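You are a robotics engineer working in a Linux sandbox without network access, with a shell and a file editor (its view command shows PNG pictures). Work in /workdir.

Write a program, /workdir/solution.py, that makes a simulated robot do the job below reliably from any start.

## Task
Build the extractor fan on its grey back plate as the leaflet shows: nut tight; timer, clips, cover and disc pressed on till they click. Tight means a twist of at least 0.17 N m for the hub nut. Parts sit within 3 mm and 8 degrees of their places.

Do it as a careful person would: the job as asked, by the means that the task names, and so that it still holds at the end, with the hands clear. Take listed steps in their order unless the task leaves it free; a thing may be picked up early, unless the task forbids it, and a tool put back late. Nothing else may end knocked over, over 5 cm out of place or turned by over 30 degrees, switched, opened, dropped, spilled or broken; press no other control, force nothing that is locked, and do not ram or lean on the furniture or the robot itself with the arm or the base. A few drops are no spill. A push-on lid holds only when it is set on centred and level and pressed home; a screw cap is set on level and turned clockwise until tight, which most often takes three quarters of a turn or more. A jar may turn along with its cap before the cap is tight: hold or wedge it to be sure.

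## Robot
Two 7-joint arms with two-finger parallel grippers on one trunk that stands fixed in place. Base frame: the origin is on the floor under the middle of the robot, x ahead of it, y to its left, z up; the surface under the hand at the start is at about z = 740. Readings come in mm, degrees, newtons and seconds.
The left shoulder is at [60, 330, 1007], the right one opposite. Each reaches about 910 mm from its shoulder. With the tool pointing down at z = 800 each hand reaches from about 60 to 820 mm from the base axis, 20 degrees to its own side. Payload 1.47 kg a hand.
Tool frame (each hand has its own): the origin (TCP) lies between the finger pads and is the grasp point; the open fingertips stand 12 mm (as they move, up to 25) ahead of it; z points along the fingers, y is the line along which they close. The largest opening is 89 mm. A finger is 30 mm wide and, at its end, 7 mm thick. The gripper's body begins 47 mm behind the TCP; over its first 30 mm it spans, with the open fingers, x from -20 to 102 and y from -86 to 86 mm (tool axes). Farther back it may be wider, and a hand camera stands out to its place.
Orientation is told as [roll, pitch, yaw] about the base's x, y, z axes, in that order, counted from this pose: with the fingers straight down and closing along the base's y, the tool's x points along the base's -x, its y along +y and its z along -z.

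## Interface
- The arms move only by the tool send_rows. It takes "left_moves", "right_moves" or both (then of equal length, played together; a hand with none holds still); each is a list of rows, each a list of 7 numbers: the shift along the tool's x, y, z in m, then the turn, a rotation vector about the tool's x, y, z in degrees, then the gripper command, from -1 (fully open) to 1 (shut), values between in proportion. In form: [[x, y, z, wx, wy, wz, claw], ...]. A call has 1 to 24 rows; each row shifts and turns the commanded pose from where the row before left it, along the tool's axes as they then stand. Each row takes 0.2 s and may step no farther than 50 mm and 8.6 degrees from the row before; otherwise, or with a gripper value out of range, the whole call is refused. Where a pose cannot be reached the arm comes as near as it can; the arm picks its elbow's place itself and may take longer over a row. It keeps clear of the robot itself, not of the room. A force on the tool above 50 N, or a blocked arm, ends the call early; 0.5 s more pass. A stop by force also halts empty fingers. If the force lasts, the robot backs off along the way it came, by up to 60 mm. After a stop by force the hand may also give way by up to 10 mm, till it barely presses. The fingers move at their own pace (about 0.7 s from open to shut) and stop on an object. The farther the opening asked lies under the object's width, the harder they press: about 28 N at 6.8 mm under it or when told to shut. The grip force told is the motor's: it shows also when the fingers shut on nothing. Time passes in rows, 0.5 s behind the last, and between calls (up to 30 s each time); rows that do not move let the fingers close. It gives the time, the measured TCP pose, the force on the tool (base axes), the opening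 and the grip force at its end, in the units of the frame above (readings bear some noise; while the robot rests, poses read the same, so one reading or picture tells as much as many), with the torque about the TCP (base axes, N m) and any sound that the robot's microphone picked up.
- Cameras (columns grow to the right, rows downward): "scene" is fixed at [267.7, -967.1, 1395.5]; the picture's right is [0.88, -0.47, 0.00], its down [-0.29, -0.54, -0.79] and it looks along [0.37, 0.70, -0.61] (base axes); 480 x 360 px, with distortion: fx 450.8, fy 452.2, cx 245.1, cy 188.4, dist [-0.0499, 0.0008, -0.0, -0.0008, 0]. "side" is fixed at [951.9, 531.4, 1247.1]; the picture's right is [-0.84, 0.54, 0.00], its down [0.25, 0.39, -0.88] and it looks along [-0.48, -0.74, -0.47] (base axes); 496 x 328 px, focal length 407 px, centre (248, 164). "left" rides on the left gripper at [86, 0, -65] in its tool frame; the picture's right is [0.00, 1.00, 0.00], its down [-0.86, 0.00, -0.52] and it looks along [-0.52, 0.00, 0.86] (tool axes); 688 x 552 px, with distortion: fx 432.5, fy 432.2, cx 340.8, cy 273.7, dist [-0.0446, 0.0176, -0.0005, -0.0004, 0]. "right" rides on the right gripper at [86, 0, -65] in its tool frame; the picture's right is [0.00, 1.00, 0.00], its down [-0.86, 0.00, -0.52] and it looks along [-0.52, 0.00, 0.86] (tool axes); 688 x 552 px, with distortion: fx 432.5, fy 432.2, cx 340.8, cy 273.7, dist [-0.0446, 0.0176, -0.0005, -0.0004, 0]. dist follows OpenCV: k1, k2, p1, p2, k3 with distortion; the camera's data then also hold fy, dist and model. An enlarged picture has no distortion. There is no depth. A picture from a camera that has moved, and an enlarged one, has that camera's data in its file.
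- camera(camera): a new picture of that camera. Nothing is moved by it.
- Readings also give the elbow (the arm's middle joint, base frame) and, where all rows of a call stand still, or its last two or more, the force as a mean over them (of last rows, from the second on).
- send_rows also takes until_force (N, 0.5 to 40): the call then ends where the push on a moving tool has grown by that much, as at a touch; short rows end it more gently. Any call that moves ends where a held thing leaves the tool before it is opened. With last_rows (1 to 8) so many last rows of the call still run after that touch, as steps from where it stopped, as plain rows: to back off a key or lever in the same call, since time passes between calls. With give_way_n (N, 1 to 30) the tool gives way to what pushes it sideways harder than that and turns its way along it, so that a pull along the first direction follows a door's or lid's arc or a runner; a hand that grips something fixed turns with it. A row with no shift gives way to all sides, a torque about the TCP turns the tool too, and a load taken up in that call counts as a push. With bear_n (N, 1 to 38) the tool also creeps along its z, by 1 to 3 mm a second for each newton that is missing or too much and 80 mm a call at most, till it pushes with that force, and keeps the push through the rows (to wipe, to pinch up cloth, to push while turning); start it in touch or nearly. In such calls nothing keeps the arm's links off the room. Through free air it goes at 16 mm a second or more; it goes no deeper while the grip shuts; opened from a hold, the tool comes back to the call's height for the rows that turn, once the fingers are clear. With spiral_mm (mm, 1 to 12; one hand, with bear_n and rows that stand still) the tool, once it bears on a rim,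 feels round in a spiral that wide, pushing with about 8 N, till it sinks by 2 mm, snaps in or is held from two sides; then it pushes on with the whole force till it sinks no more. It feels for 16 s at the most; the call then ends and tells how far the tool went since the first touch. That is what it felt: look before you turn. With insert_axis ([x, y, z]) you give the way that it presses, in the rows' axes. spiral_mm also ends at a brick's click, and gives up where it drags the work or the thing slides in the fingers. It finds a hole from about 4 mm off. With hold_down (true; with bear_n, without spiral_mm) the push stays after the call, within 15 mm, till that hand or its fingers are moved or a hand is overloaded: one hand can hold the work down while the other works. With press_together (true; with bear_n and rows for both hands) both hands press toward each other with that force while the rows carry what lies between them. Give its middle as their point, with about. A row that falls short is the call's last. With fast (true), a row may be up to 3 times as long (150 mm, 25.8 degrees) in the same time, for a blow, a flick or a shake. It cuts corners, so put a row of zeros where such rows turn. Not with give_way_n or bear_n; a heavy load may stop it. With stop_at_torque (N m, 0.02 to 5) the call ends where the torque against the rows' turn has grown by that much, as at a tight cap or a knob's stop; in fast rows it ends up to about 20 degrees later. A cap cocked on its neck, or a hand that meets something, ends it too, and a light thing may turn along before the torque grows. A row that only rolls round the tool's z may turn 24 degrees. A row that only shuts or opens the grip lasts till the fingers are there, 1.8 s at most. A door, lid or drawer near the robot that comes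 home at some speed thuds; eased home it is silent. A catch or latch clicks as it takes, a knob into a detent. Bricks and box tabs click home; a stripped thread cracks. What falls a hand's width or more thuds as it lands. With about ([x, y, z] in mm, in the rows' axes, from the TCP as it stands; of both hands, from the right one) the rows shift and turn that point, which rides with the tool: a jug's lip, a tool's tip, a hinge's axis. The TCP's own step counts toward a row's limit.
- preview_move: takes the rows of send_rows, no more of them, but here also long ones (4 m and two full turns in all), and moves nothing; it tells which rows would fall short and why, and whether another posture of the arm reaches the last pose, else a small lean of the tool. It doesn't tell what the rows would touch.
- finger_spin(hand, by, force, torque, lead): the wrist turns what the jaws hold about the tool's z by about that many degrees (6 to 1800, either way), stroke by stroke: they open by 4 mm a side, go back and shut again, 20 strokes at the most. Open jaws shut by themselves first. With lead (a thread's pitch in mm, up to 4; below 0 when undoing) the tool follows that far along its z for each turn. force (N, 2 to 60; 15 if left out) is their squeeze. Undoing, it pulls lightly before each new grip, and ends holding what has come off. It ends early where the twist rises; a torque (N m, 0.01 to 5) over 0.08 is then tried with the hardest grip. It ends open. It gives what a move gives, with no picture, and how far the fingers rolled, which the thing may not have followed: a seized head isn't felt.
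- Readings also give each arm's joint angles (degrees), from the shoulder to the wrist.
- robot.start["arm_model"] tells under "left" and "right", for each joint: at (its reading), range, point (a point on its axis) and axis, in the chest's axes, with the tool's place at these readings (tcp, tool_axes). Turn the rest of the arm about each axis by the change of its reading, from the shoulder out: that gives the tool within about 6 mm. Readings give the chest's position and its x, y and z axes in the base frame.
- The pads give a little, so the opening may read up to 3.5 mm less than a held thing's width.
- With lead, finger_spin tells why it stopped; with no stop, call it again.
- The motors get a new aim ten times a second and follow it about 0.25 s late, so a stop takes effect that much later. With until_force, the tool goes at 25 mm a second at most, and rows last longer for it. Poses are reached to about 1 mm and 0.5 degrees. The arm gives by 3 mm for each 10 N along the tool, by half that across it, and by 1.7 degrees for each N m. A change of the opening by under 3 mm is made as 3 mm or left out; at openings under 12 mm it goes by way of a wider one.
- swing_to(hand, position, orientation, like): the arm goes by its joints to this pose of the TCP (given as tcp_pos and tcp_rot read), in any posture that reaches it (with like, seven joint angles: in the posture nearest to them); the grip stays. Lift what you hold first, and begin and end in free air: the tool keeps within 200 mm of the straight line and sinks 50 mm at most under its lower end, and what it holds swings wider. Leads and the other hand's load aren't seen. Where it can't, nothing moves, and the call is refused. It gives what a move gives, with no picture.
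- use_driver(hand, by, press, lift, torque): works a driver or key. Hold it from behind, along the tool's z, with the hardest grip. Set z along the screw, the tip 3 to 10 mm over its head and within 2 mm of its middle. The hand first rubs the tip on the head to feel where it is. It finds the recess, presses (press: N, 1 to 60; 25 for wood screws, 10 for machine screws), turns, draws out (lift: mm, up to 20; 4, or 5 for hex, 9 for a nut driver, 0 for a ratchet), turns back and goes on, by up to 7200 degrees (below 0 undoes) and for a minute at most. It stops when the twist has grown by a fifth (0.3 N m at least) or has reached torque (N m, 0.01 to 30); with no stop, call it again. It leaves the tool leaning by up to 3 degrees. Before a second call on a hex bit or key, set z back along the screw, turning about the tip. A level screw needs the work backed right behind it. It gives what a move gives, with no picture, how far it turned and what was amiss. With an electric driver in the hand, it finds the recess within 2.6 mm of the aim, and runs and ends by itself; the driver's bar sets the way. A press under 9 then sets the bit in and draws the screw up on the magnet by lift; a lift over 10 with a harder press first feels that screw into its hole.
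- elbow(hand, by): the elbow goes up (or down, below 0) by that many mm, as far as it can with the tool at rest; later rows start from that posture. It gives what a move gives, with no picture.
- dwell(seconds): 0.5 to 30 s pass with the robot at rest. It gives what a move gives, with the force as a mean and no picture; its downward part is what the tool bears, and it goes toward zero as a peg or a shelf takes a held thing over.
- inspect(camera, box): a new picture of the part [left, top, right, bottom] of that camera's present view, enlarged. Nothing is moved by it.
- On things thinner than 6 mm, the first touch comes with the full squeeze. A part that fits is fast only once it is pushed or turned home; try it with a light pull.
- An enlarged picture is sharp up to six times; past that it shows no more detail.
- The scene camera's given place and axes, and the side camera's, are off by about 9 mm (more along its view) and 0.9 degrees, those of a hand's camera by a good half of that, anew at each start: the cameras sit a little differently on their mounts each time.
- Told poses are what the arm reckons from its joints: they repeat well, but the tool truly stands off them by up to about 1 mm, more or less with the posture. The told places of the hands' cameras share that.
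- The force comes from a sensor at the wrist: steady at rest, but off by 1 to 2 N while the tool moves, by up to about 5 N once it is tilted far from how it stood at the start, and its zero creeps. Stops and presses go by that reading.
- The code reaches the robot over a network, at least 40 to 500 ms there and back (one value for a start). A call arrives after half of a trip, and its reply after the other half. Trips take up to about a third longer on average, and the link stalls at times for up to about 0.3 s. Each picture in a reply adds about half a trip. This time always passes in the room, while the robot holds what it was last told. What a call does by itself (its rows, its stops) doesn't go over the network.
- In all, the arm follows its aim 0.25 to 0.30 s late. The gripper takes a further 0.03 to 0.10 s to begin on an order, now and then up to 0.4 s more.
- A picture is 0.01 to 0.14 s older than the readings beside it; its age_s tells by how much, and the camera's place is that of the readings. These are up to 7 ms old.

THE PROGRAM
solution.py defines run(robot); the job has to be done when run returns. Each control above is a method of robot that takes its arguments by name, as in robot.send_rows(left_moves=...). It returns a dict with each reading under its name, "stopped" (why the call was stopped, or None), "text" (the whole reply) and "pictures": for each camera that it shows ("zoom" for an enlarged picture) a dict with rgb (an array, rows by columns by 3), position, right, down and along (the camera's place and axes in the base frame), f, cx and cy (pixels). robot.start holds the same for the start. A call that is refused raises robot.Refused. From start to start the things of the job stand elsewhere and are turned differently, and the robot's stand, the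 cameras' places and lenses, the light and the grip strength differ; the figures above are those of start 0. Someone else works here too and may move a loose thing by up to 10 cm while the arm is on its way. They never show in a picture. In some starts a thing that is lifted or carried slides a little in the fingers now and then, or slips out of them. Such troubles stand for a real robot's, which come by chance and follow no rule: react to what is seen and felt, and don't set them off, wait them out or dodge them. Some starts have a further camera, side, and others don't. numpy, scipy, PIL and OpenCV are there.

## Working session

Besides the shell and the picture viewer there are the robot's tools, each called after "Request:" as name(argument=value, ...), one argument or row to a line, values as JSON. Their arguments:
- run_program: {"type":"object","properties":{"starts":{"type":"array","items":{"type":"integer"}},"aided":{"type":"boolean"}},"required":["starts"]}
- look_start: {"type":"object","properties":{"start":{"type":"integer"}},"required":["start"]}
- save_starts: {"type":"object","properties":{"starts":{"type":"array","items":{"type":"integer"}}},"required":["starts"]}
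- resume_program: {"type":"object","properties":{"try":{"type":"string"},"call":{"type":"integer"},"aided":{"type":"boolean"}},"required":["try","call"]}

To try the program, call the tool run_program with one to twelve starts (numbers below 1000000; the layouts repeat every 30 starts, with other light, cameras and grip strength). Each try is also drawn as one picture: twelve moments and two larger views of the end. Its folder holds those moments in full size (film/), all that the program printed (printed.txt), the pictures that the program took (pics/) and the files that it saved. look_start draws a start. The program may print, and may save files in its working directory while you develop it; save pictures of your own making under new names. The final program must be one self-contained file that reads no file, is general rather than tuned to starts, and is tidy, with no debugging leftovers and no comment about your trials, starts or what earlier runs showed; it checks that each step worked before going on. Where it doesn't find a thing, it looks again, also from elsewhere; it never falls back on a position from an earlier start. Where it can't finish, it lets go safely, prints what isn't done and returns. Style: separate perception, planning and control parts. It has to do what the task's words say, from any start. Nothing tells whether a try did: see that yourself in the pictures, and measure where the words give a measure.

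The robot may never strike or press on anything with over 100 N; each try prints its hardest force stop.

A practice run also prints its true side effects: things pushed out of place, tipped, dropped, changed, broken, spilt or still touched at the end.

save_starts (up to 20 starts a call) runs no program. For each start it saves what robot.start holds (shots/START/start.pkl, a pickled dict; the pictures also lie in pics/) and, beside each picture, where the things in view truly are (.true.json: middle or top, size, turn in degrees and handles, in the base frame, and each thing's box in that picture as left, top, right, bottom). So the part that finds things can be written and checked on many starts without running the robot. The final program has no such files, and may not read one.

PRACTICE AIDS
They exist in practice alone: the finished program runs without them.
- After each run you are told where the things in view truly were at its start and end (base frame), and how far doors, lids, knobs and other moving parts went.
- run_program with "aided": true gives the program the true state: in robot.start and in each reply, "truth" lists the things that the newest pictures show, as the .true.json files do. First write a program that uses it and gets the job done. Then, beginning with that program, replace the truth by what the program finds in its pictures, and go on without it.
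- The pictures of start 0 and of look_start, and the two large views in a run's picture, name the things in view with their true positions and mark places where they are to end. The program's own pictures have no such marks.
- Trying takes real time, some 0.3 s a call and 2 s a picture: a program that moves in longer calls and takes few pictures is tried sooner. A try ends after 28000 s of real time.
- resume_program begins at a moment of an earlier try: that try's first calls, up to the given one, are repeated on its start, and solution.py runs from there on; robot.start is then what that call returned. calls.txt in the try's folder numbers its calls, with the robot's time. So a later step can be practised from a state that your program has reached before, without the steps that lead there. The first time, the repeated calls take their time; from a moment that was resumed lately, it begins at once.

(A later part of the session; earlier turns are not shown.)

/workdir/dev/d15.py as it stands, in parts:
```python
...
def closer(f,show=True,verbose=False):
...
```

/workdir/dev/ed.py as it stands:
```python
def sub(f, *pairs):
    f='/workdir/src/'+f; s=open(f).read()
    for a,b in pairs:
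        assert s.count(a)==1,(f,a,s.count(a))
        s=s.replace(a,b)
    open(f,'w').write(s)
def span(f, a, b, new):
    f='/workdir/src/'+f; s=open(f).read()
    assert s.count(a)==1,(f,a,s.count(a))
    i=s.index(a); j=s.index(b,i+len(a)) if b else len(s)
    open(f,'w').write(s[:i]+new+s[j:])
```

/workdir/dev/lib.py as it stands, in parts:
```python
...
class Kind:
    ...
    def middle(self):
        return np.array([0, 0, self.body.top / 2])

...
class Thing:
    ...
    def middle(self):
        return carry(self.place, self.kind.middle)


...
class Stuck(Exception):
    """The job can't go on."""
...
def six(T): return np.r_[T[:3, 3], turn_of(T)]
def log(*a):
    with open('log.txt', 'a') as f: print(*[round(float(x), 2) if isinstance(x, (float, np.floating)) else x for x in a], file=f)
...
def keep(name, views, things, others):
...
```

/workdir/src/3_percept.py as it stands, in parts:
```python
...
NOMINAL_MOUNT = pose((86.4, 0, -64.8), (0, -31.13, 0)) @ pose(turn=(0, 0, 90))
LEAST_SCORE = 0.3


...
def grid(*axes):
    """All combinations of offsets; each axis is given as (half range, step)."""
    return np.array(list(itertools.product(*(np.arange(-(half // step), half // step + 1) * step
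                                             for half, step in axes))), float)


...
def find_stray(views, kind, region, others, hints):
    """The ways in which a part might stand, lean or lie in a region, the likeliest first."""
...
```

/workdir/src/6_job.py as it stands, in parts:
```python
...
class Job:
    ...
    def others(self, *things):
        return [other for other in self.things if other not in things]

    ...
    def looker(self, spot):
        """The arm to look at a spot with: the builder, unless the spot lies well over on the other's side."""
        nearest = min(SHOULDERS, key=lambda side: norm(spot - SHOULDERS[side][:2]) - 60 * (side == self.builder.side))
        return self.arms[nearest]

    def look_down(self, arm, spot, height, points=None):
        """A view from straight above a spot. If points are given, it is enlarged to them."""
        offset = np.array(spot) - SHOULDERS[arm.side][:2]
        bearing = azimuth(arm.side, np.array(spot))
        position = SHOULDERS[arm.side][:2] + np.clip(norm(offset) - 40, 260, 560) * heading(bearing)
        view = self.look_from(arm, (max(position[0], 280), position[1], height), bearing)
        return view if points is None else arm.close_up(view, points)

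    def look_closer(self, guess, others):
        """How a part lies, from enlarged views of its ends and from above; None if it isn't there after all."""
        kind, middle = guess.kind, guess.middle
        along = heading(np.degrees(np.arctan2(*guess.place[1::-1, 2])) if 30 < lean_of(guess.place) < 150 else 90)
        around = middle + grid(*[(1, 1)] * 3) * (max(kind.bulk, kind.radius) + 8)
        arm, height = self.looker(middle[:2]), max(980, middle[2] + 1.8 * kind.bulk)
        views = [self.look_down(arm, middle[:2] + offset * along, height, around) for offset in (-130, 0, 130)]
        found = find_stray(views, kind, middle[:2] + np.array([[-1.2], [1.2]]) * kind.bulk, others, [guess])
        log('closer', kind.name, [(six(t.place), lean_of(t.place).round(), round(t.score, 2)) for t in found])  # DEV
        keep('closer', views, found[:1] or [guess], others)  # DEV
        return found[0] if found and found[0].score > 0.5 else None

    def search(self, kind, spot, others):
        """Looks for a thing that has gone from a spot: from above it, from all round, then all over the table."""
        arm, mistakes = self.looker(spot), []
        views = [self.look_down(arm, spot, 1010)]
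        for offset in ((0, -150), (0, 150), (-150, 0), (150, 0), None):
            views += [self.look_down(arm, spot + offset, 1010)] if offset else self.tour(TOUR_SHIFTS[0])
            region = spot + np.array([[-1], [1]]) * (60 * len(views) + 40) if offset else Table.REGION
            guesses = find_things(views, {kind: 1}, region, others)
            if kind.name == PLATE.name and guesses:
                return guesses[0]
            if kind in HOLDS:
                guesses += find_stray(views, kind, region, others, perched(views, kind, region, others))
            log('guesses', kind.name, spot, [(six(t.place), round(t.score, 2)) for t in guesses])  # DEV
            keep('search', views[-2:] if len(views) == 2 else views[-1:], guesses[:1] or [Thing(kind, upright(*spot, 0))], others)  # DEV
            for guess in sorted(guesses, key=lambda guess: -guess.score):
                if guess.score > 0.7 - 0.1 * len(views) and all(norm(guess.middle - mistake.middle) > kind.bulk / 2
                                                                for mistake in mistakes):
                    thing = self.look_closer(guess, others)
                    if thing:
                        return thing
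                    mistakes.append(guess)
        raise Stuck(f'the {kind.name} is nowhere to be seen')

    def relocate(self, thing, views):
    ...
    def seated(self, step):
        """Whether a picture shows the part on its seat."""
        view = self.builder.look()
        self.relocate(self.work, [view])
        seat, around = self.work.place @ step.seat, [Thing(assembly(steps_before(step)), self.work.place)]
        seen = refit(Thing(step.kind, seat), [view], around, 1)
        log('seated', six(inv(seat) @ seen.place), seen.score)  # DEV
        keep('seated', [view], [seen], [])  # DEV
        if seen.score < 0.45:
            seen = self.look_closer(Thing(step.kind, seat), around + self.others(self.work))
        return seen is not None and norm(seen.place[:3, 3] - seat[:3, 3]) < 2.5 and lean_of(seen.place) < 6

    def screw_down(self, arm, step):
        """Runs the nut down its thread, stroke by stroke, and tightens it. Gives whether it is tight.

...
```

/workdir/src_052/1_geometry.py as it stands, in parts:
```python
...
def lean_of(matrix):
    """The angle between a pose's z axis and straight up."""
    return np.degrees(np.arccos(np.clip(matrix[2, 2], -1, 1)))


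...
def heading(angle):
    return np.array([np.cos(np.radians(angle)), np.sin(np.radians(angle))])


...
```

```bash
cd /workdir && cat src/4_plan.py
```

```text
# ======================================================================================
# Planning
# ======================================================================================

SHOULDERS = {'left': np.array([60.0, 330, 1007]), 'right': np.array([60.0, -330, 1007])}
REST_SPOTS = {'left': (300, 400, 1060), 'right': (300, -440, 1060)}
UPPER_ARM, FOREARM = 298, 351
WRIST_REACH = 636        # from the shoulder, with a little to spare
MOST_ROLL = 150          # of the last joint, from the middle of its range
YAW_STEP = 15
LOOK_HEIGHT = 55         # of the hand over a grasp, to look at the thing
SPARE_GAP = 12           # the fingers open this much wider than a thing to take it
RELEASE_GAP = 8          # and this much wider to let it go
STRAY_ROOM = 1.5         # is left between the fingers and what stands round a stray part
PITCHES = np.arange(-24, 58, 3)   # at which a hand can work on the table; above 0 its camera rises


@dataclass(eq=False)
class Hold:
    """How the fingers go about a kind of part."""
    widths: tuple           # at which it can be gripped: along its y, then along its x
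    tips: float             # the fingertips' height over its foot in the grip
    top: float              # the height at which the fingertips push on it from above
    straddle: float = 0.0   # and their gap for that, to leave out what stands up in its middle
    nip: float = 0.0        # a rubber part is squeezed by no more than this, to stay round
    weight: float = 0.3     # N, at most


HOLDS = {CAPACITOR: Hold((22,), 19, 40), TIMER: Hold((44, 32), 11.5, 23.5, 14), SHUTTER: Hold((46,), 11, 20, 36),
         MOUNT: Hold((16,), 2.5, 11, 9, 3), MOTOR: Hold((48,), 9, 28, 16, weight=2.5),
         CLIP: Hold((15,), 2.5, 14), IMPELLER: Hold((30,), 17.5, 27, 14, weight=0.6), NUT: Hold((24.4,), 4, 12, 12),
         COVER: Hold((44,), 89, 102, weight=2.5), DISC: Hold((56,), 3.5, 18)}


@dataclass(eq=False)
class Step:
    """One part's place on the plate, the base that takes it, and how it is fixed."""
    kind: Kind
    base: Kind
    seat: np.ndarray
    entry: float           # at this height over its seat it meets its pin or rim
    caught: float          # below this height it is surely on that pin or within that rim
    rest: float = 0.0      # and down to this height it slides freely
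    fixing: str = 'set'


STEPS = ([Step(CAPACITOR, PLATE, upright(*CUP, 4), 14, 9),
          Step(TIMER, PLATE, upright(*FRAME, 4.5), 7.5, 6.8, 4.7, 'click'),
          Step(SHUTTER, PLATE, upright(*SEAT, 4), 7, 4)]
         + [Step(MOUNT, PLATE, upright(*pin, 4), 26, 18) for pin in PINS]
         + [Step(MOTOR, PLATE, upright(0, 0, 15), 15, 9)]
         + [Step(CLIP, PLATE, upright(*pin, 19), 11, 6, 1.8, 'click') for pin in PINS]
         + [Step(IMPELLER, MOTOR, upright(0, 0, 43), 38, 28),
            Step(NUT, MOTOR, upright(0, 0, 70), 11, 9, 7, 'screw'),
            Step(COVER, PLATE, upright(0, 0, 4), 9, 5, 1.6, 'click'),
            Step(DISC, COVER, upright(0, 0, 92), 14, 8, 1.2, 'click')])
PITCH = 1.25             # of the nut's thread
TIGHT = 0.17             # N m


def steps_before(step):
    return STEPS[:STEPS.index(step)]


def assembly(steps):
    """The kind that the plate makes with the parts of these steps on it."""
    shape = Shape().add(PLATE.shape, np.eye(4))
    for step in steps:
        shape.add(step.kind.shape, step.seat)
    covered = any(step.kind is COVER for step in steps)
    return replace(PLATE, shape=shape, face=face(COVER.face.half, COVER.face.top + 4) if covered else PLATE.face)


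def base_of(step):
    """The edges of a step's base, among the solids of all that is fitted before it."""
    shape = Shape().add(PLATE.shape, np.eye(4), step.base is PLATE)
    for earlier in steps_before(step):
        shape.add(earlier.kind.shape, earlier.seat, earlier.kind is step.base)
    return shape


@dataclass
class Grasp:
    """A hand on a thing, and how the thing is to be turned on its seat."""
    side: str
    grip: np.ndarray       # the tool in the thing's frame
    width: float
    turn: float = 0.0
    cost: float = 0.0
    spare: float = SPARE_GAP


def azimuth(side, position):
    return np.degrees(np.arctan2(*(position[:2] - SHOULDERS[side][:2])[::-1]))


def roll_of(side, tool):
    """About where the last joint stands; 0 with the camera on the far side of the hand."""
    return wrap(azimuth(side, tool[:3, 3]) - yaw_of(tool))


def wrist_posture(side, tool):
    """How far the wrist is from the shoulder, and where its three joints stand while the elbow is up."""
    flange = tool[:3, 3] - 247 * tool[:3, 2] - SHOULDERS[side]
    outward = flange - (flange @ tool[:3, 2]) * tool[:3, 2]
    wrist = flange - 76 * outward / norm(outward)
    stretch = norm(wrist)
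    bend = np.arccos(min((FOREARM ** 2 + stretch ** 2 - UPPER_ARM ** 2) / (2 * FOREARM * stretch), 1))
    dip = np.degrees(bend - np.arcsin(wrist[2] / stretch)) + 12.75
    hand = inv(upright(0, 0, 0, azimuth(side, SHOULDERS[side] + wrist)) @ pose(turn=(0, 90 + dip, 0))) @ tool
    return stretch, *np.degrees(np.arctan2([hand[1, 2], norm(hand[:2, 2]), hand[2, 1]], hand[(0, 2, 2), (2, 2, 0)]))


def reaches(side, tool):
    """Whether a hand gets to this pose and over it, short of its joints' ends and without its wrist flipping over."""
    for height in (0, LOOK_HEIGHT + 20):
        stretch, swivel, bend, roll = wrist_posture(side, raised(tool, height))
        if not (110 < stretch < WRIST_REACH and abs(swivel) < 120 and bend > 12 and abs(roll) < 160):
            return False
    other_hand = REST_SPOTS['left' if side == 'right' else 'right']
    return abs(roll_of(side, tool)) <= MOST_ROLL and tool[0, 3] > 150 and norm(tool[:2, 3] - other_hand[:2]) > 190


def repeating(thing, side, tool):
    """How much a hand in this pose would repeat what has failed with a thing; 1 for each very same try."""
    changes = [inv(earlier) @ tool for hand, earlier in thing.failures if hand == side]
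    return sum(np.exp(-(norm(change[:3, 3]) / 15) ** 2 - (norm(turn_of(change)) / 40) ** 2) for change in changes)


def crowding(tool, gap, things, least=0.5):
    """How closely a hand here is beset by the things; infinite if it has less than the least room."""
    points = carry(tool, hand_points(round(gap)))
    near = [thing for thing in things if apart(thing.place, tool) < 170 + 1.5 * thing.kind.size]
    room = np.array([99.0] + [c for t in near for c in t.kind.shape.clearances(carry(inv(t.place), points))])
    return np.inf if room.min() < least else (4 * np.maximum(1 - room / 9, 0) ** 3 + np.exp(-room / 25) / 20).sum()


def grip_pose(kind, width, yaw, offset=0.0, tilt=0.0):
    """The tool in a thing's frame, with its x axis at this yaw and the thing this far along the pads."""
    lowest = HOLDS[kind].tips + 13 * np.sin(np.radians(tilt))
    return (upright(0, 0, 0, yaw) @ pose((-offset, 0, lowest)) @ pose(turn=(0, -tilt, 0))
            @ pose(turn=(180, 0, 0)) @ pose((0, 0, -tip_ahead(width))))


def grip_options(kind):
    """The yaws at which a kind can be gripped, with its width there."""
    widths = HOLDS[kind].widths
    if len(widths) == 1:
        return [(yaw, widths[0]) for yaw in range(0, 360, YAW_STEP)]
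    return [(yaw, widths[yaw // 90 % 2]) for yaw in range(0, 360, 90)]


def plan_grasp(side, thing, seat, things, tilt=0):
    """The best way for a hand to take a thing and to set it on a seat; None if there is none."""
    kind, others = thing.kind, [other for other in things if other is not thing]

    def cost_at(place, grip, gap):
        tool = place @ grip
        again = repeating(thing, side, tool)
        if not reaches(side, tool) or place is thing.place and again > 0.3:
            return np.inf
        return crowding(tool, gap, others) + (roll_of(side, tool) / 150) ** 2 / 2 + again

    best = None
    for offset in (-9 * np.sin(np.radians(tilt)) * 2,) if tilt else (0, -5, 5):
        options = [(yaw, width, grip_pose(kind, width, yaw, offset, tilt)) for yaw, width in grip_options(kind)]
        taking = [cost_at(thing.place, grip, width + SPARE_GAP) for _, width, grip in options]
        if min(taking) == np.inf:
            continue
        setting = [cost_at(seat, grip, width + RELEASE_GAP) for _, width, grip in options]
        for (i, (yaw, width, grip)), (j, (seat_yaw, _, _)) in itertools.product(enumerate(options), repeat=2):
            cost = taking[i] + setting[j] + (0 if tilt else abs(offset) / 10)
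            if (seat_yaw - yaw) % (kind.period or YAW_STEP) == 0 and cost < (best.cost if best else np.inf):
                best = Grasp(side, grip, width, seat_yaw - yaw, cost)
    return best


def handy_spots(builder, side, thing, things, table):
    """Free spots where a hand can leave a thing for the builder; the near and roomy ones first."""
    spots, cramps = table.free_spots(thing.kind, [other for other in things if other is not thing])
    leaving, taking = (norm(spots - SHOULDERS[hand][:2], axis=1) for hand in (side, builder))
    costs = norm(spots - thing.place[:2, 3], axis=1) + 10 * (cramps + np.maximum(taking - 600, 0))
    order = np.argsort(costs)
    return spots[order[((np.minimum(leaving, taking) > 280) & (np.maximum(leaving, taking) < 660))[order]]]


def plan_push(side, step, plate):
    """The pose in which the fingertips rest on a part that is on its seat, with the plate at this pose."""
    hold, around = HOLDS[step.kind], [Thing(assembly(steps_before(step)), plate)]
    tools = [plate @ step.seat @ upright(0, 0, hold.top + tip_ahead(hold.straddle), yaw) @ pose(turn=(180, 0, 0))
             for yaw, _ in grip_options(step.kind)]
    return min(tools, key=lambda tool: (not reaches(side, tool),
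                                        crowding(tool, hold.straddle, around) + abs(roll_of(side, tool)) / 150))


def plan_fetch(thing, builder, seat, things, table):
    """A grasp, by either hand, and a free spot on the table from where the builder can bring the thing to a seat."""
    others = [other for other in things if other is not thing]
    for tilt, side in itertools.product((0, 12, 22, 32, 42), sorted(SHOULDERS, key=lambda side: side != builder)):
        for spot in handy_spots(builder, side, thing, things, table)[:16:3]:
            swing = azimuth(side, spot) - azimuth(side, thing.place[:2, 3])
            place = upright(*spot, TABLE_Z, yaw_of(thing.place) + swing)
            grasp = plan_grasp(side, thing, place, things, tilt)
            if grasp and plan_grasp(builder, Thing(thing.kind, place @ upright(0, 0, 0, grasp.turn)), seat, others):
                return grasp, place
    return None, None


def closing_lines(stray):
    """Tool poses from above in which the fingers would close on a part in any pose, with its width there.

    Each has its origin where the pads are to meet the part.
    """
    kind, hold, place = stray.kind, HOLDS[stray.kind], stray.place
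    uphill = np.degrees(np.arctan2(place[2, 1], place[2, 0])) if len(hold.widths) == 1 else 0
    usual, compact = (hold.tips + hold.top) / 2, kind.radius < 30
    lines = [((*heading(uphill + yaw + 90), 0), height, width) for yaw, width in grip_options(kind)
             for height in ((usual, hold.top - usual) if compact else (usual,))]
    lines += [((0, 0, side), hold.top / 2, hold.top) for side in (-1, 1) if compact]
    for line, height, width in lines:
        y = place[:3, :3] @ line
        if abs(y[2]) < 0.4:
            x = np.cross(y, (0, 0, -1)) / norm(y[:2])
            frame = place @ pose((0, 0, height))
            frame[:3, :3] = np.c_[x, y, np.cross(x, y)]
            yield frame, width


def plan_landing(kind, grip, width):
    """How to set down a part so that it comes to stand: a cost, the hand's pitch and its height over the table.

    What leans by less than its tipping angle falls onto its foot. What is upside down is first laid on its side.
    """
    ups = np.c_[np.sin(np.radians(PITCHES)), 0 * PITCHES, -np.cos(np.radians(PITCHES))]
    held = inv(grip)
    sole = (carry(held, kind.shape.hull) @ ups.T).min(axis=0)
    drop = np.maximum(sole - (hand_points(round(width)) @ ups.T).min(axis=0) + 1, 0)
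    lean, tipping = np.arccos(np.clip(ups @ held[:3, 2], -1, 1)), np.arctan2(min(kind.body.half), kind.middle[2])
    overturned = np.maximum(lean - np.pi / 2, 0) / (np.pi / 2 - tipping)
    costs = 3 * np.minimum(lean / tipping, 1.5) ** 2 + 3 * overturned ** 2 + drop / 5 + abs(PITCHES) / 200
    best = costs.argmin()
    return costs[best], PITCHES[best], drop[best] - sole[best]


def rescue_cost(stray, tool, width, spare, others):
    """How closely the hand is beset in taking a stray part here; infinite if it would touch anything."""
    gaps = round(width), round(width + spare)
    if min(carry(tool, hand_points(gap))[:, 2].min() for gap in gaps) < TABLE_Z + 1.5:
        return np.inf
    cost = crowding(tool, gaps[1], others, STRAY_ROOM)
    if cost == np.inf or crowding(tool, gaps[0], others, STRAY_ROOM) == np.inf:
        return np.inf
    coming = np.vstack([carry(inv(stray.place) @ raised(tool, z), hand_points(gaps[1])) for z in (0, 12, 25, 45)])
    return cost if all(solid.distance(coming).min() > 1 for solid in stray.kind.shape.solids) else np.inf


def rescue_grasps(stray, others, sides):
    """The best few ways to take a part that lies or leans anywhere, each with its landing."""
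    options, grasps = [], []
    for (frame, width), pitch in itertools.product(closing_lines(stray), (-24, -12, 0, 12, 24, 36)):
        pitched = frame @ pose(turn=(0, pitch, 0))
        for offset, depth in itertools.product((-12, -6, 0, 6, 12), (10, 6.5, 4)):
            tool = pitched @ pose((-offset, 0, depth - tip_ahead(width)))
            cost, *landing = plan_landing(stray.kind, inv(stray.place) @ tool, width)
            cost += 3 * abs(frame[2, 1]) + (10 - depth) / 8 + abs(offset) / 20 + abs(pitch) / 60
            options += [(cost + (SPARE_GAP - spare) / 8, tool, width, spare, landing) for spare in (SPARE_GAP, 6)]
    for cost, tool, width, spare, landing in sorted(options, key=lambda option: option[0]):
        able = [side for side in sides if reaches(side, tool)]
        cost += rescue_cost(stray, tool, width, spare, others) if able else np.inf
        if cost < np.inf:
            grasps += [(Grasp(side, inv(stray.place) @ tool, width, 0, cost + 3 * repeating(stray, side, tool), spare),
                        landing) for side in able]
        if len(grasps) > 60:
            break
    return sorted(grasps, key=lambda grasp: grasp[0].cost)


def plan_rescue(stray, builder, others, table):
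    """A grasp on a stray part, by either hand, and the pose over a free spot in which to let it go."""
    for grasp, (pitch, height) in rescue_grasps(stray, others, sorted(SHOULDERS, key=lambda side: side != builder)):
        way = np.copysign(1, roll_of(grasp.side, stray.place @ grasp.grip))
        spots = handy_spots(builder, grasp.side, stray, others, table)[:40]
        for spot, roll in itertools.product(spots, (90, 110) if pitch > 9 else (0, 45, 90)):
            tool = tool_pose((*spot, TABLE_Z + height), (0, pitch, azimuth(grasp.side, spot) + 180 - way * roll))
            tool[:2, 3] -= (tool @ inv(grasp.grip))[:2, 3] - spot
            if reaches(grasp.side, tool) and crowding(tool, grasp.width + RELEASE_GAP, others) < 1.5:
                return grasp, tool @ inv(grasp.grip)
    return None, None


def slides(stray, others, table):
    """The ways in which a stray part can be slid: how cramped it then is, the way's yaw and its length."""
    outline = np.vstack([stray.middle, carry(stray.place, stray.kind.shape.hull)])
    lengths, bottom = np.arange(0, 85, 5), outline[:, 2].min()
    for yaw in range(0, 360, YAW_STEP):
        way = outline + np.multiply.outer(lengths, (*heading(yaw), 0))[:, None]
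        free, cramps = table.inset_at(way[:, 0]) > min(table.inset_at(stray.middle), 80) - 5, lengths / 50
        for other in others:
            local = carry(inv(other.place), way)
            for solid in other.kind.shape.solids:
                height = solid.top + other.place[2, 3] - bottom
                if height > 2.5:
                    gaps = solid.level_distance(local)
                    free &= (gaps.min(axis=1) > 2) | (gaps[:, 0] > gaps[0, 0] - 0.3)
                    cramps += 5 * np.exp(-gaps.min(axis=1).clip(0) / (8 + height / 2))
        free = np.logical_and.accumulate(free)
        if free[3]:
            best = 3 + cramps[free][3:].argmin()
            yield cramps[best], yaw, lengths[best]


def plan_nudge(stray, others, table):
    """A hand, and the poses between which its shut fingers push a stray part out of a tight spot."""
    hull, fingers, options = carry(stray.place, stray.kind.shape.hull), hand_points(0), []
    bottom, top = hull[:, 2].min(), hull[:, 2].max()
    for (cramp, yaw, length), roll, pitch, share, aside in itertools.product(
            slides(stray, others, table), range(0, 360, 90), (0, 20, 35), (0.25, 0.5, 0.7, 0.85), (0, -5, 5)):
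        way, corner = np.append(heading(yaw), 0), (-15 * (pitch > 0), 0, tip_ahead(0))
        tips = (*stray.middle[:2] + aside * heading(yaw + 90), bottom + share * (top - bottom))
        tool = tool_pose(tips, (0, pitch, yaw + roll)) @ pose(np.negative(corner))
        front = carry(tool, fingers)
        start = pose(way * ((hull @ way).min() - (front[front[:, 2] < top + 1] @ way).max() - 2.5)) @ tool
        cost = cramp + 2 * share + abs(aside) / 5 + pitch / 20 + (roll % 180 == 0)
        options += [(cost + 9 * repeating(stray, side, start), side, start, pose(way * (length + 2.5)) @ start)
                    for side in SHOULDERS]
    for _, side, start, end in sorted(options, key=lambda option: option[0]):
        if reaches(side, start) and reaches(side, end) and all(crowding(tool, 0, others, STRAY_ROOM) < np.inf
                                                               for tool in [start] + straight(start, end, 8)):
            return side, start, end
    return None, None, None


def straight(start, end, step, turn_step=6.0):
    """Poses along the straight way from one pose to another."""
    turn = turn_of(inv(start) @ end)
    count = int(max(norm(end[:3, 3] - start[:3, 3]) / step, norm(turn) / turn_step)) + 1
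    return [pose((end[:3, 3] - start[:3, 3]) * k / count) @ start @ pose(turn=turn * k / count)
            for k in range(1, count + 1)]


def plan_route(side, start, end, points, things):
    """Poses that take a hand (points: its outside and its load) over the things, no higher than need be."""
    rolls = roll_of(side, start), roll_of(side, end)
    tilts = [upright(0, 0, 0, -yaw_of(tool))[:3, :3] @ tool[:3, :3] for tool in (start, end)]
    bend = Rotation.from_matrix(tilts[0].T @ tilts[1]).as_rotvec(degrees=True)

    def between(share):
        position = start[:3, 3] + share * (end[:3, 3] - start[:3, 3])
        tool = upright(*position, azimuth(side, position) - rolls[0] - share * (rolls[1] - rolls[0]))
        tool[:3, :3] = tool[:3, :3] @ tilts[0]
        return tool @ pose(turn=share * bend)

    swing = abs(rolls[1] - rolls[0]) + abs(azimuth(side, end[:3, 3]) - azimuth(side, start[:3, 3])) + norm(bend)
    shares = np.linspace(0, 1, int(max(norm(end[:3, 3] - start[:3, 3]) / 32, swing / 7)) + 2)
    tools = [between(share) for share in shares]
    level = -np.inf
    for tool in tools + [between(share) for share in (shares[1:] + shares[:-1]) / 2]:
        outside = carry(tool, points)
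        rise = max([TABLE_Z + 20 - outside[:, 2].min()]
                   + [t.kind.shape.rise_needed(carry(inv(t.place), outside), 16) for t in things
                      if apart(t.place, tool) < 190 + 1.5 * t.kind.size])
        if rise > 0:
            level = max(level, tool[2, 3] + rise)
    lifts = [max(0.0, level - tool[2, 3]) for tool in (start, end)]
    corners = [start] + [raised(tool, np.interp(share, (0, 1), lifts)) for tool, share in zip(tools, shares)] + [end]
    route = straight(corners[0], corners[1], 30) + corners[1:2] * int(lifts[0] > 1)
    for first, second in zip(corners[1:-2], corners[2:-1]):
        route += straight(first, second, 45, 8.4)
    return route + corners[-2:-1] * int(lifts[1] > 1) + straight(corners[-2], end, 25)
```

View /workdir/runs/058_start34/k061_closer_clip.jpg

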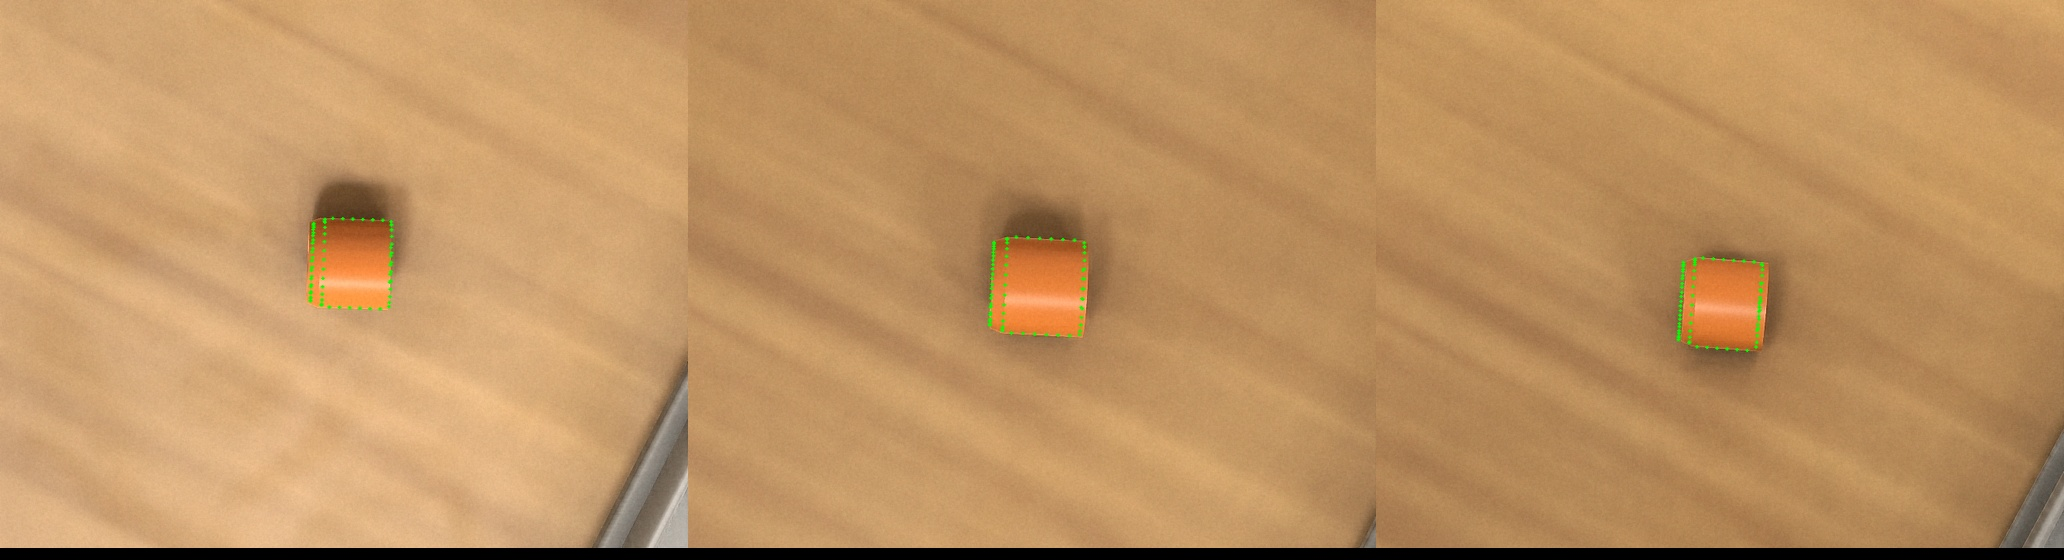

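```bash
cd /workdir && cat src/5_control.py && sed -n 495,512p runs/058_start34/log.txt | cut -c1-200; grep -n -E "DROP|TROUBLE|guesses|closer|state|=====|rescue" runs/058_start41/log.txt | tail -14 | cut -c1-260; sed -n 325,352p runs/058_start34/calls.txt | cut -c1-120
```

```text
# ======================================================================================
# Control
# ======================================================================================

GIVE_UPWARD, GIVE_OUTWARD = 0.45, 0.15   # how far the arm gives for each newton of a downward push
GIVE_SIDEWAYS = 0.15                     # and for each newton from the side
MOST_PUSH = 47


class Trouble(Exception):
    """A step didn't go as planned."""


class Stuck(Exception):
    """The job can't go on."""


@contextmanager
def trying(thing, side, tool):
    """Notes the hand and its pose with a thing if there is trouble, so that another way is tried next."""
    try:
        yield
    except Trouble:
        thing.failures.append((side, tool))
        raise


class Arm:
    """One arm: its moves, its grip and its camera."""

    def __init__(self, robot, side):
        self.robot, self.side, self.mount, self.calibrated = robot, side, NOMINAL_MOUNT, False
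        self.opening = OPEN_GAP   # that is asked of the fingers
        self.load = None       # the thing in the fingers
        self.grip = None       # its pose in the tool frame
        self.width = 0.0       # and its width between the pads
        self.aim = np.eye(4)   # the commanded pose, as far as it can be told
        self.origin = None     # where it was taken from
        self.clicked = False   # whether something has clicked home, and has not popped out again
        self.read(robot.start)

    @property
    def holding(self):
        return self.squeeze > 1.2 and abs(self.gap - self.width + 1.5) < 3.5

    @property
    def roll(self):
        return roll_of(self.side, self.aim)

    @property
    def wound(self):
        """Whether the first and third joints have crept against each other, or the wrist has flipped over."""
        return abs(self.joints[2]) > 60 or self.joints[5] < 0 or abs(self.joints[4]) > 130

    def read(self, reply, straining=False):
        """Takes in a reply. Unless the arm strains against something, its aim is about where it stands."""
        self.tool = tool_pose(reply[f'{self.side}_tcp_pos'], reply[f'{self.side}_tcp_rot'])
        self.gap, self.squeeze = reply[f'{self.side}_finger_gap'], reply[f'{self.side}_grip_force']
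        self.joints = reply[f'{self.side}_joint angles']
        self.force, self.twist = np.array(reply[f'{self.side}_force']), reply[f'{self.side}_wrist_torque'][2]
        for sound in re.findall(r'snap|click|pop', reply['text'].partition('heard:')[2]):
            self.clicked = sound != 'pop'
        if reply['stopped'] or not straining:
            lag = inv(self.aim) @ self.tool
            share = 0.3 if norm(lag[:3, 3]) < 1.5 and norm(turn_of(lag)) < 1 and not reply['stopped'] else 1.0
            self.aim = self.aim @ pose(share * lag[:3, 3], share * turn_of(lag))
        if self.load:
            self.load.place = self.tool @ self.grip
        self.reply = reply  # DEV
        trace(self, reply)  # DEV
        return reply['stopped']

    def call(self, control, **arguments):
        try:
            return getattr(self.robot, control)(**arguments)
        except self.robot.Refused as refusal:
            raise Trouble(f'the robot refused a call: {refusal}') from refusal

    def wait(self, seconds):
        self.read(self.call('dwell', seconds=seconds))

    def follow(self, poses, straining=False, **options):
        """Goes through the poses, a row for each. Gives the reason if it is stopped on the way."""
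        for first in range(0, len(poses), 24):
            some = poses[first:first + 24]
            steps = [inv(a) @ b for a, b in zip([poses[first - 1] if first else self.aim] + some, some)]
            claw = np.clip((44.6 - self.opening) / 44.3, -1, 1)
            rows = np.round([[*step[:3, 3] / 1000, *turn_of(step), claw] for step in steps], 7).tolist()
            self.aim = some[-1]
            stopped = self.read(self.call('send_rows', **{f'{self.side}_moves': rows}, **options), straining)
            if self.load and not self.holding:
                self.check_grip()
            if stopped:
                return stopped
        return None

    def check_grip(self):
        """Lets the fingers settle. What has slipped is gone, or hangs from them by a thinner part."""
        self.wait(1)
        if not self.holding:
            thing, thing.lost = self.load, True
            if self.gap > 4 and self.squeeze > 1.2:
                self.grip, self.width = pose((0, 0, 25)) @ self.grip, self.gap + 1.5
            else:
                self.load, thing.place = None, upright(*thing.place[:3, 3], yaw_of(thing.place))
            raise Trouble(f'the {thing.kind.name} has slipped from the fingers')

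    def go(self, target, step=20, **options):
        return self.follow(straight(self.aim, target, step), **options)

    def stay(self, rows, **options):
        return self.follow([self.aim] * rows, **options)

    def settle(self, target, tolerance, points=((0, 0, 20),)):
        """Goes to a pose nearby, till points that ride with the tool are where they should be."""
        for _ in range(4):
            self.follow(straight(self.aim, target, 15) + [target])
            if norm((carry(self.tool, points) - carry(target, points))[:, :2], axis=1).max() < tolerance:
                return

    def lean(self, force, drift=(0, 0), rows=1):
        """Pushes straight down by this much more. Under a push the arm gives way upward and outward."""
        level = np.add(drift, GIVE_OUTWARD * force * heading(azimuth(self.side, self.tool[:3, 3])))
        return self.follow([pose((*-level, -GIVE_UPWARD * force)) @ self.aim] * rows, straining=True)

    def press(self, travel):
        """Pushes down harder and harder till it clicks, over this way at most, and eases off. Gives the lowest z."""
        touching, start, idle = self.aim, self.tool[:3, 3], self.force
        for _ in range(14):
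            moved, force = self.tool[:3, 3] - start, self.force - idle
            if self.clicked or norm(force) > MOST_PUSH - 1.5 or -moved[2] > travel:
                break
            if self.lean(min(8, MOST_PUSH - norm(force)), 0.7 * (moved - GIVE_SIDEWAYS * force)[:2], 3):
                break
        lowest = self.tool[2, 3]
        self.go(touching, 8, straining=True)
        return lowest

    def turn(self, by, pace=24, **options):
        """Rolls the tool about its own axis, clockwise as seen from behind, by so much a row."""
        count = int(abs(by) / pace) + 1
        return self.follow([self.aim @ pose(turn=(0, 0, by * (k + 1) / count)) for k in range(count)], **options)

    def twist_home(self, enough):
        """Twists what the fingers hold, pressing so that the work stays put. Gives the greatest twist."""
        self.lean(8)
        twists = []
        while len(twists) < 5 and max(twists, default=0) < enough:
            self.turn(5, straining=True)
            twists.append(self.twist)
        return max(twists)

    def set_gap(self, gap):
        self.opening = gap

    def move_fingers(self, gap):
        """Opens or shuts the fingers, and waits for them if they are late."""
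        self.set_gap(gap)
        self.stay(2)
        if self.gap < gap - 2.5 or self.gap > gap + 2 and self.squeeze < 1.2:
            self.wait(1)

    def swing(self, position, pitch=0):
        """Goes by the joints to a position, with the elbow up and the camera on the far side."""
        bearing = float(azimuth(self.side, np.array(position))) * (1 if self.side == 'right' else -1)
        self.read(self.call('swing_to', hand=self.side, position=list(position), orientation=[0, pitch, 180],
                            like=[bearing, -10, 0, 125, 0, 55 - pitch, bearing]))

    def look(self):
        self.wait(0.5)
        picture = self.call('camera', camera=self.side)['pictures'][self.side]
        return View(picture, self.tool, self.gap, self.mount)

    def enlarge(self, box):
        picture = self.call('inspect', camera=self.side, box=[int(edge) for edge in box])['pictures']['zoom']
        return View(picture, self.tool, self.gap, self.mount)

    def close_up(self, view, points):
        """An enlarged picture of the part of a view that holds these points."""
        pixels = np.clip(view.project(points)[0], 0, view.size)
        half = np.minimum(max(np.ptp(pixels, axis=0) / 2 / view.size) + 0.04, 0.5) * np.array(view.size)
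        middle = np.clip((pixels.min(axis=0) + pixels.max(axis=0)) / 2, half, view.size - half)
        enlarged = self.enlarge([*(middle - half), *(middle + half)])
        enlarged.wood = view.wood
        return enlarged

    def calibrate(self):
        """Finds how the camera sits on the hand. The fingers have to be open, before a light ground."""
        self.mount = NOMINAL_MOUNT
        whole = self.look()
        mount, support = find_mount(whole, [self.enlarge((0, 330, 276, 552)), self.enlarge((412, 330, 688, 552))])
        self.mount, self.calibrated = mount, support > 0.85
        log('calibrate', self.side, support, six(inv(NOMINAL_MOUNT) @ mount))  # DEV


rescue right 15.23 15 12 [ 477.79 -222.17  775.47 -138.98 -101.02  -13.99] to [ 450.   -120.    754.74 -124.75  -52.91    5.15] 135.4 57.0
   . 685.9 r [ 477.8 -222.4  830.6] [  -0.9   11.9 -107.8] F [ 0.2  0.  -0.2] T -0.01 g 26.7 0.0 j [ 29   3 -18 140  22  34 -79] stops so far: 1, the hardest at 50 N
   . 687.1 r [ 478.1 -222.4  804.1] [  -0.9   11.9 -107.9] F [-0.1  0.3 -0.1] T -0.03 g 26.7 0.1 j [ 28   8 -17 140  26  30 -83] stops so far: 1, the hardest at 50 N
   . 689.0 r [ 477.8 -221.6  774.7] [  -1.    11.9 -107.9] F [ 0.  -0.1 -0.2] T -0.01 g 26.7 0.1 j [ 27  12 -14 140  32  26 -88] stops so far: 1, the hardest at 50 N
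at grasp [ 0.38 -0.16  0.87  0.32 -0.1  -0.15]
   . 690.5 r [ 477.9 -221.4  775. ] [  -0.9   11.9 -107.8] F [0.2 0.1 0.3] T -0.01 g 14.8 28.0 j [ 27  12 -14 140  32  26 -88] stops so far: 1, the hardest at 50 N
   . 691.7 r [ 477.4 -221.9  799.7] [  -0.8   12.  -107.8] F [ 0.1  0.  -0.4] T -0.02 g 14.8 28.0 j [ 28   8 -16 140  27  29 -83] stops so far: 1, the hardest at 50 N
   . 696.3 r [ 453.7 -126.3  792.3] [  0.7  57.1 -61.5] F [0.2 0.3 0.6] T 0.02 g 14.8 27.8 j [  12   31   -8  117   57   76 -152] stops so far: 1, the hardest at 50 N
   . 698.5 r [ 453.2 -126.6  771.5] [  0.7  57.1 -61.5] F [0.2 0.  1.3] T 0.02 g 14.8 27.7 j [  11   34   -7  116   57   75 -154] stops so far: 1, the hardest at 50 N stopped in row 8 (right hand): th
   . 699.7 r [ 453.3 -126.5  771.5] [  0.7  57.1 -61. ] F [0.3 0.2 0.8] T 0.02 g 22.9 0.0 j [  11   34   -7  116   57   75 -154] stops so far: 1, the hardest at 50 N
   . 701.2 r [ 454.2 -126.2  826.5] [  0.7  57.  -61. ] F [0.2 0.3 0.6] T 0.01 g 22.9 0.0 j [  11   26   -8  118   54   78 -148] stops so far: 1, the hardest at 50 N
   . 706.4 r [ 449.  -280.5 1010.3] [   0.4   31.  -172.5] F [-0.3 -0.5 -1.1] T 0.01 g 88.4 0.0 j [-20 -42  27 154  32  37 -23] stops so far: 1, the hardest at 50 N
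   . 707.5 r [ 448.9 -280.4 1010. ] [   0.4   31.  -172.5] F [-0.2 -0.3 -1.1] T -0.01 g 88.4 0.1 j [-20 -42  27 154  32  37 -23] stops so far: 1, the hardest at 50 N
refit back plate [ 0.11 -0.09 -0.31  0.    0.   -0.07] 0.54
keep 59 refit
   . 710.4 r [ 414.  -139.  1010.8] [  -0.2   30.8 -151.9] F [-0.1 -0.2 -0.5] T -0.01 g 88.4 0.1 j [ -6 -42  32 152  38  39 -27] stops so far: 1, the hardest at 50 N
   . 711.6 r [ 414.2 -139.3 1011. ] [  -0.3   30.8 -152. ] F [-0.2 -0.4 -0.8] T 0.0 g 88.4 0.1 j [ -6 -42  32 152  38  39 -28] stops so far: 1, the hardest at 50 N
   . 713.9 r [ 411.  -277.7 1010.1] [  -0.4   30.9 -171.5] F [-0.3 -0.4 -0.8] T 0.01 g 88.4 0.1 j [-17 -52  24 159  32  42 -24] stops so far: 1, the hardest at 50 N
1098:closer cover [(array([ 590.15, -540.67,  739.04,    0.04,   -0.32,  148.59]), np.float64(0.0), np.float64(0.84)), (array([ 548.11, -531.87,  815.4 ,   43.12,   30.63,   50.67]), np.float64(51.0), np.float64(0.18))]
1099:keep 121 closer
1100:===== cover
1101:state 12 907
1123:state overcover 924
1145:===== disc
1146:state 13 939
1158:DROP at row 11
1161:TROUBLE the disc has slipped from the fingers
1171:guesses disc [ 497.84 -250.82] []
1175:guesses disc [ 497.84 -250.82] []
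1179:guesses disc [ 497.84 -250.82] []
1183:guesses disc [ 497.84 -250.82] []
1203:guesses disc [ 497.84 -250.82] []
325 593.6 s camera
326 593.8 s inspect
327 595.2 s send_rows
328 597.1 s send_rows
329 598.3 s send_rows
330 599.7 s send_rows
331 603.3 s send_rows
332 605.4 s send_rows
333 606.6 s send_rows
334 608.1 s send_rows
335 613.0 s send_rows
336 618.2 s send_rows
337 619.3 s dwell
338 619.4 s camera
339 619.6 s inspect
340 621.0 s send_rows
341 622.1 s send_rows
342 623.9 s send_rows
343 625.2 s send_rows
344 626.4 s send_rows
345 631.0 s send_rows
346 632.6 s dwell
347 637.0 s send_rows
348 638.1 s dwell
349 638.2 s camera
350 640.3 s send_rows
351 641.5 s dwell
352 641.8 s camera
```

```bash
cd /workdir && cp -r src src_059 && python3 - <<'P'
import sys
sys.path.insert(0,'dev')
from ed import *
span('6_job.py','    def look_closer(self, guess, others):','    def search(self, kind, spot, others):','''    def look_closer(self, guess, others):
        """How a part lies, from enlarged views of its ends and from above. It scores 0 if it isn't there after all."""
        kind, arm, bearing = guess.kind, self.looker(guess.middle[:2]), axis_bearing(guess.place, 90)
        for _ in range(2):
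            spot, height = guess.middle[:2], max(980, guess.middle[2] + 1.8 * kind.bulk)
            around = guess.middle + grid(*[(1, 1)] * 3) * (max(kind.bulk, kind.radius) + 8)
            views = [self.look_down(arm, spot + offset * heading(bearing), height, around) for offset in (-130, 0, 130)]
            found = find_stray(views, kind, spot + np.array([[-1.2], [1.2]]) * kind.bulk, others, [guess])
            log('closer', kind.name, bearing, [(six(t.place), lean_of(t.place).round(), round(t.score, 2)) for t in found])  # DEV
            keep('closer', views, found[:1] or [guess], others)  # DEV
            guess = found[0] if found else replace(guess, score=0.0)
            looked_along, bearing = bearing, axis_bearing(guess.place, bearing)
            if abs(heading(bearing) @ heading(looked_along)) > 0.75:
                break
        return guess

''')
sub('6_job.py',
('''        arm, mistakes = self.looker(spot), []
''','''        arm, doubted, closer = self.looker(spot), [], []
'''),
('''                if guess.score > 0.7 - 0.1 * len(views) and all(norm(guess.middle - mistake.middle) > kind.bulk / 2
                                                                for mistake in mistakes):
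                    thing = self.look_closer(guess, others)
                    if thing:
                        return thing
                    mistakes.append(guess)
        raise Stuck(f'the {kind.name} is nowhere to be seen')
''','''                if guess.score > 0.7 - 0.1 * len(views) and all(norm(guess.middle - other.middle) > kind.bulk / 2
                                                                for other in doubted):
                    closer.append(self.look_closer(guess, others))
                    if closer[-1].score > SURE_SCORE:
                        return closer[-1]
                    doubted.append(guess)
        if all(thing.score < 0.38 for thing in closer):
            raise Stuck(f'the {kind.name} is nowhere to be seen')
        return max(closer, key=lambda thing: thing.score)
'''),
('''        if seen.score < 0.45:
            seen = self.look_closer(Thing(step.kind, seat), around + self.others(self.work))
        return seen is not None and norm(seen.place[:3, 3] - seat[:3, 3]) < 2.5 and lean_of(seen.place) < 6
''','''        if seen.score < 0.45:
            seen = self.look_closer(Thing(step.kind, seat), around + self.others(self.work))
            if seen.score < SURE_SCORE:
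                return False
        return norm(seen.place[:3, 3] - seat[:3, 3]) < 2.5 and lean_of(seen.place) < 6
'''))
sub('3_percept.py',('LEAST_SCORE = 0.3\n','LEAST_SCORE, SURE_SCORE = 0.3, 0.5\n'))
P
cat dev/ed.py; sed -n 1,110p src/1_geometry.py
```

```text
def sub(f, *pairs):
    f='/workdir/src/'+f; s=open(f).read()
    for a,b in pairs:
        assert s.count(a)==1,(f,a,s.count(a))
        s=s.replace(a,b)
    open(f,'w').write(s)
def span(f, a, b, new):
    f='/workdir/src/'+f; s=open(f).read()
    assert s.count(a)==1,(f,a,s.count(a))
    i=s.index(a); j=s.index(b,i+len(a)) if b else len(s)
    open(f,'w').write(s[:i]+new+s[j:])
"""Builds the extractor fan on its back plate, as the leaflet shows.

The file has five parts: geometry, the shapes of the things, perception, planning, control.
The job itself comes last. Lengths are in mm, angles in degrees, and a pose is a 4 x 4 matrix.
"""
import itertools
import re
from contextlib import contextmanager, suppress
from dataclasses import dataclass, field, replace
from functools import cached_property, lru_cache

import cv2
import numpy as np
from numpy.linalg import inv, norm
from scipy.spatial.transform import Rotation

# ======================================================================================
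# Geometry
# ======================================================================================

TABLE_Z = 740.0
FINGERS_DOWN = np.diag([-1.0, 1.0, -1.0])


def pose(position=(0, 0, 0), turn=(0, 0, 0)):
    """The pose with this position and rotation vector."""
    matrix = np.eye(4)
    matrix[:3, :3] = Rotation.from_rotvec(turn, degrees=True).as_matrix()
    matrix[:3, 3] = position
    return matrix


def upright(x, y, z, yaw=0.0):
    return pose((x, y, z), (0, 0, yaw))


def tool_pose(position, roll_pitch_yaw):
    """The pose of a tool, from the figures that the robot tells."""
    matrix = pose(position)
    matrix[:3, :3] = Rotation.from_euler('xyz', roll_pitch_yaw, degrees=True).as_matrix() @ FINGERS_DOWN
    return matrix


def raised(matrix, height):
    return pose((0, 0, height)) @ matrix


def turn_of(matrix):
    return Rotation.from_matrix(matrix[:3, :3]).as_rotvec(degrees=True)


def yaw_of(matrix):
    return np.degrees(np.arctan2(matrix[1, 0], matrix[0, 0]))


def lean_of(matrix):
    """The angle between a pose's z axis and straight up."""
    return np.degrees(np.arccos(np.clip(matrix[2, 2], -1, 1)))


def carry(matrix, points):
    return np.asarray(points, float) @ matrix[:3, :3].T + matrix[:3, 3]


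def wrap(angle, period=360.0):
    return (angle + period / 2) % period - period / 2


def heading(angle):
    return np.array([np.cos(np.radians(angle)), np.sin(np.radians(angle))])


def apart(first, second):
    """The level distance between two poses."""
    return norm(first[:2, 3] - second[:2, 3])


@dataclass
class Solid:
    """An upright box (half: its two half widths) or tube (half: its radius)."""
    at: tuple
    half: tuple
    bottom: float
    top: float
    bore: float = 0.0

    def level_distance(self, points):
        offset = points[..., :2] - self.at
        if len(self.half) == 1:
            return norm(offset, axis=-1) - self.half[0]
        beyond = np.abs(offset) - self.half
        return norm(np.maximum(beyond, 0), axis=-1) + np.minimum(beyond.max(axis=-1), 0)

    def distance(self, points):
        """How far the points lie outside the solid; below 0 within it."""
        beyond = np.maximum(points[..., 2] - self.top, self.bottom - points[..., 2])
        hollow = self.bore - norm(points[..., :2] - self.at, axis=-1) if self.bore else -np.inf
        return np.maximum(np.maximum(self.level_distance(points), beyond), hollow)

    def hides(self, points, ways, lengths):
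        """Which rays, from points along unit ways for these lengths, pass through the solid."""
        skin = 0.15
        offset = points[:, :2] - self.at

        def slab(start, way, low, high):
            ends = (np.array([[low + skin], [high - skin]]) - start) / np.where(abs(way) < 1e-9, 1e-9, way)
            return ends.min(axis=0), ends.max(axis=0)

        def circle(radius):
            a = (ways[:, :2] ** 2).sum(axis=1) + 1e-12
```

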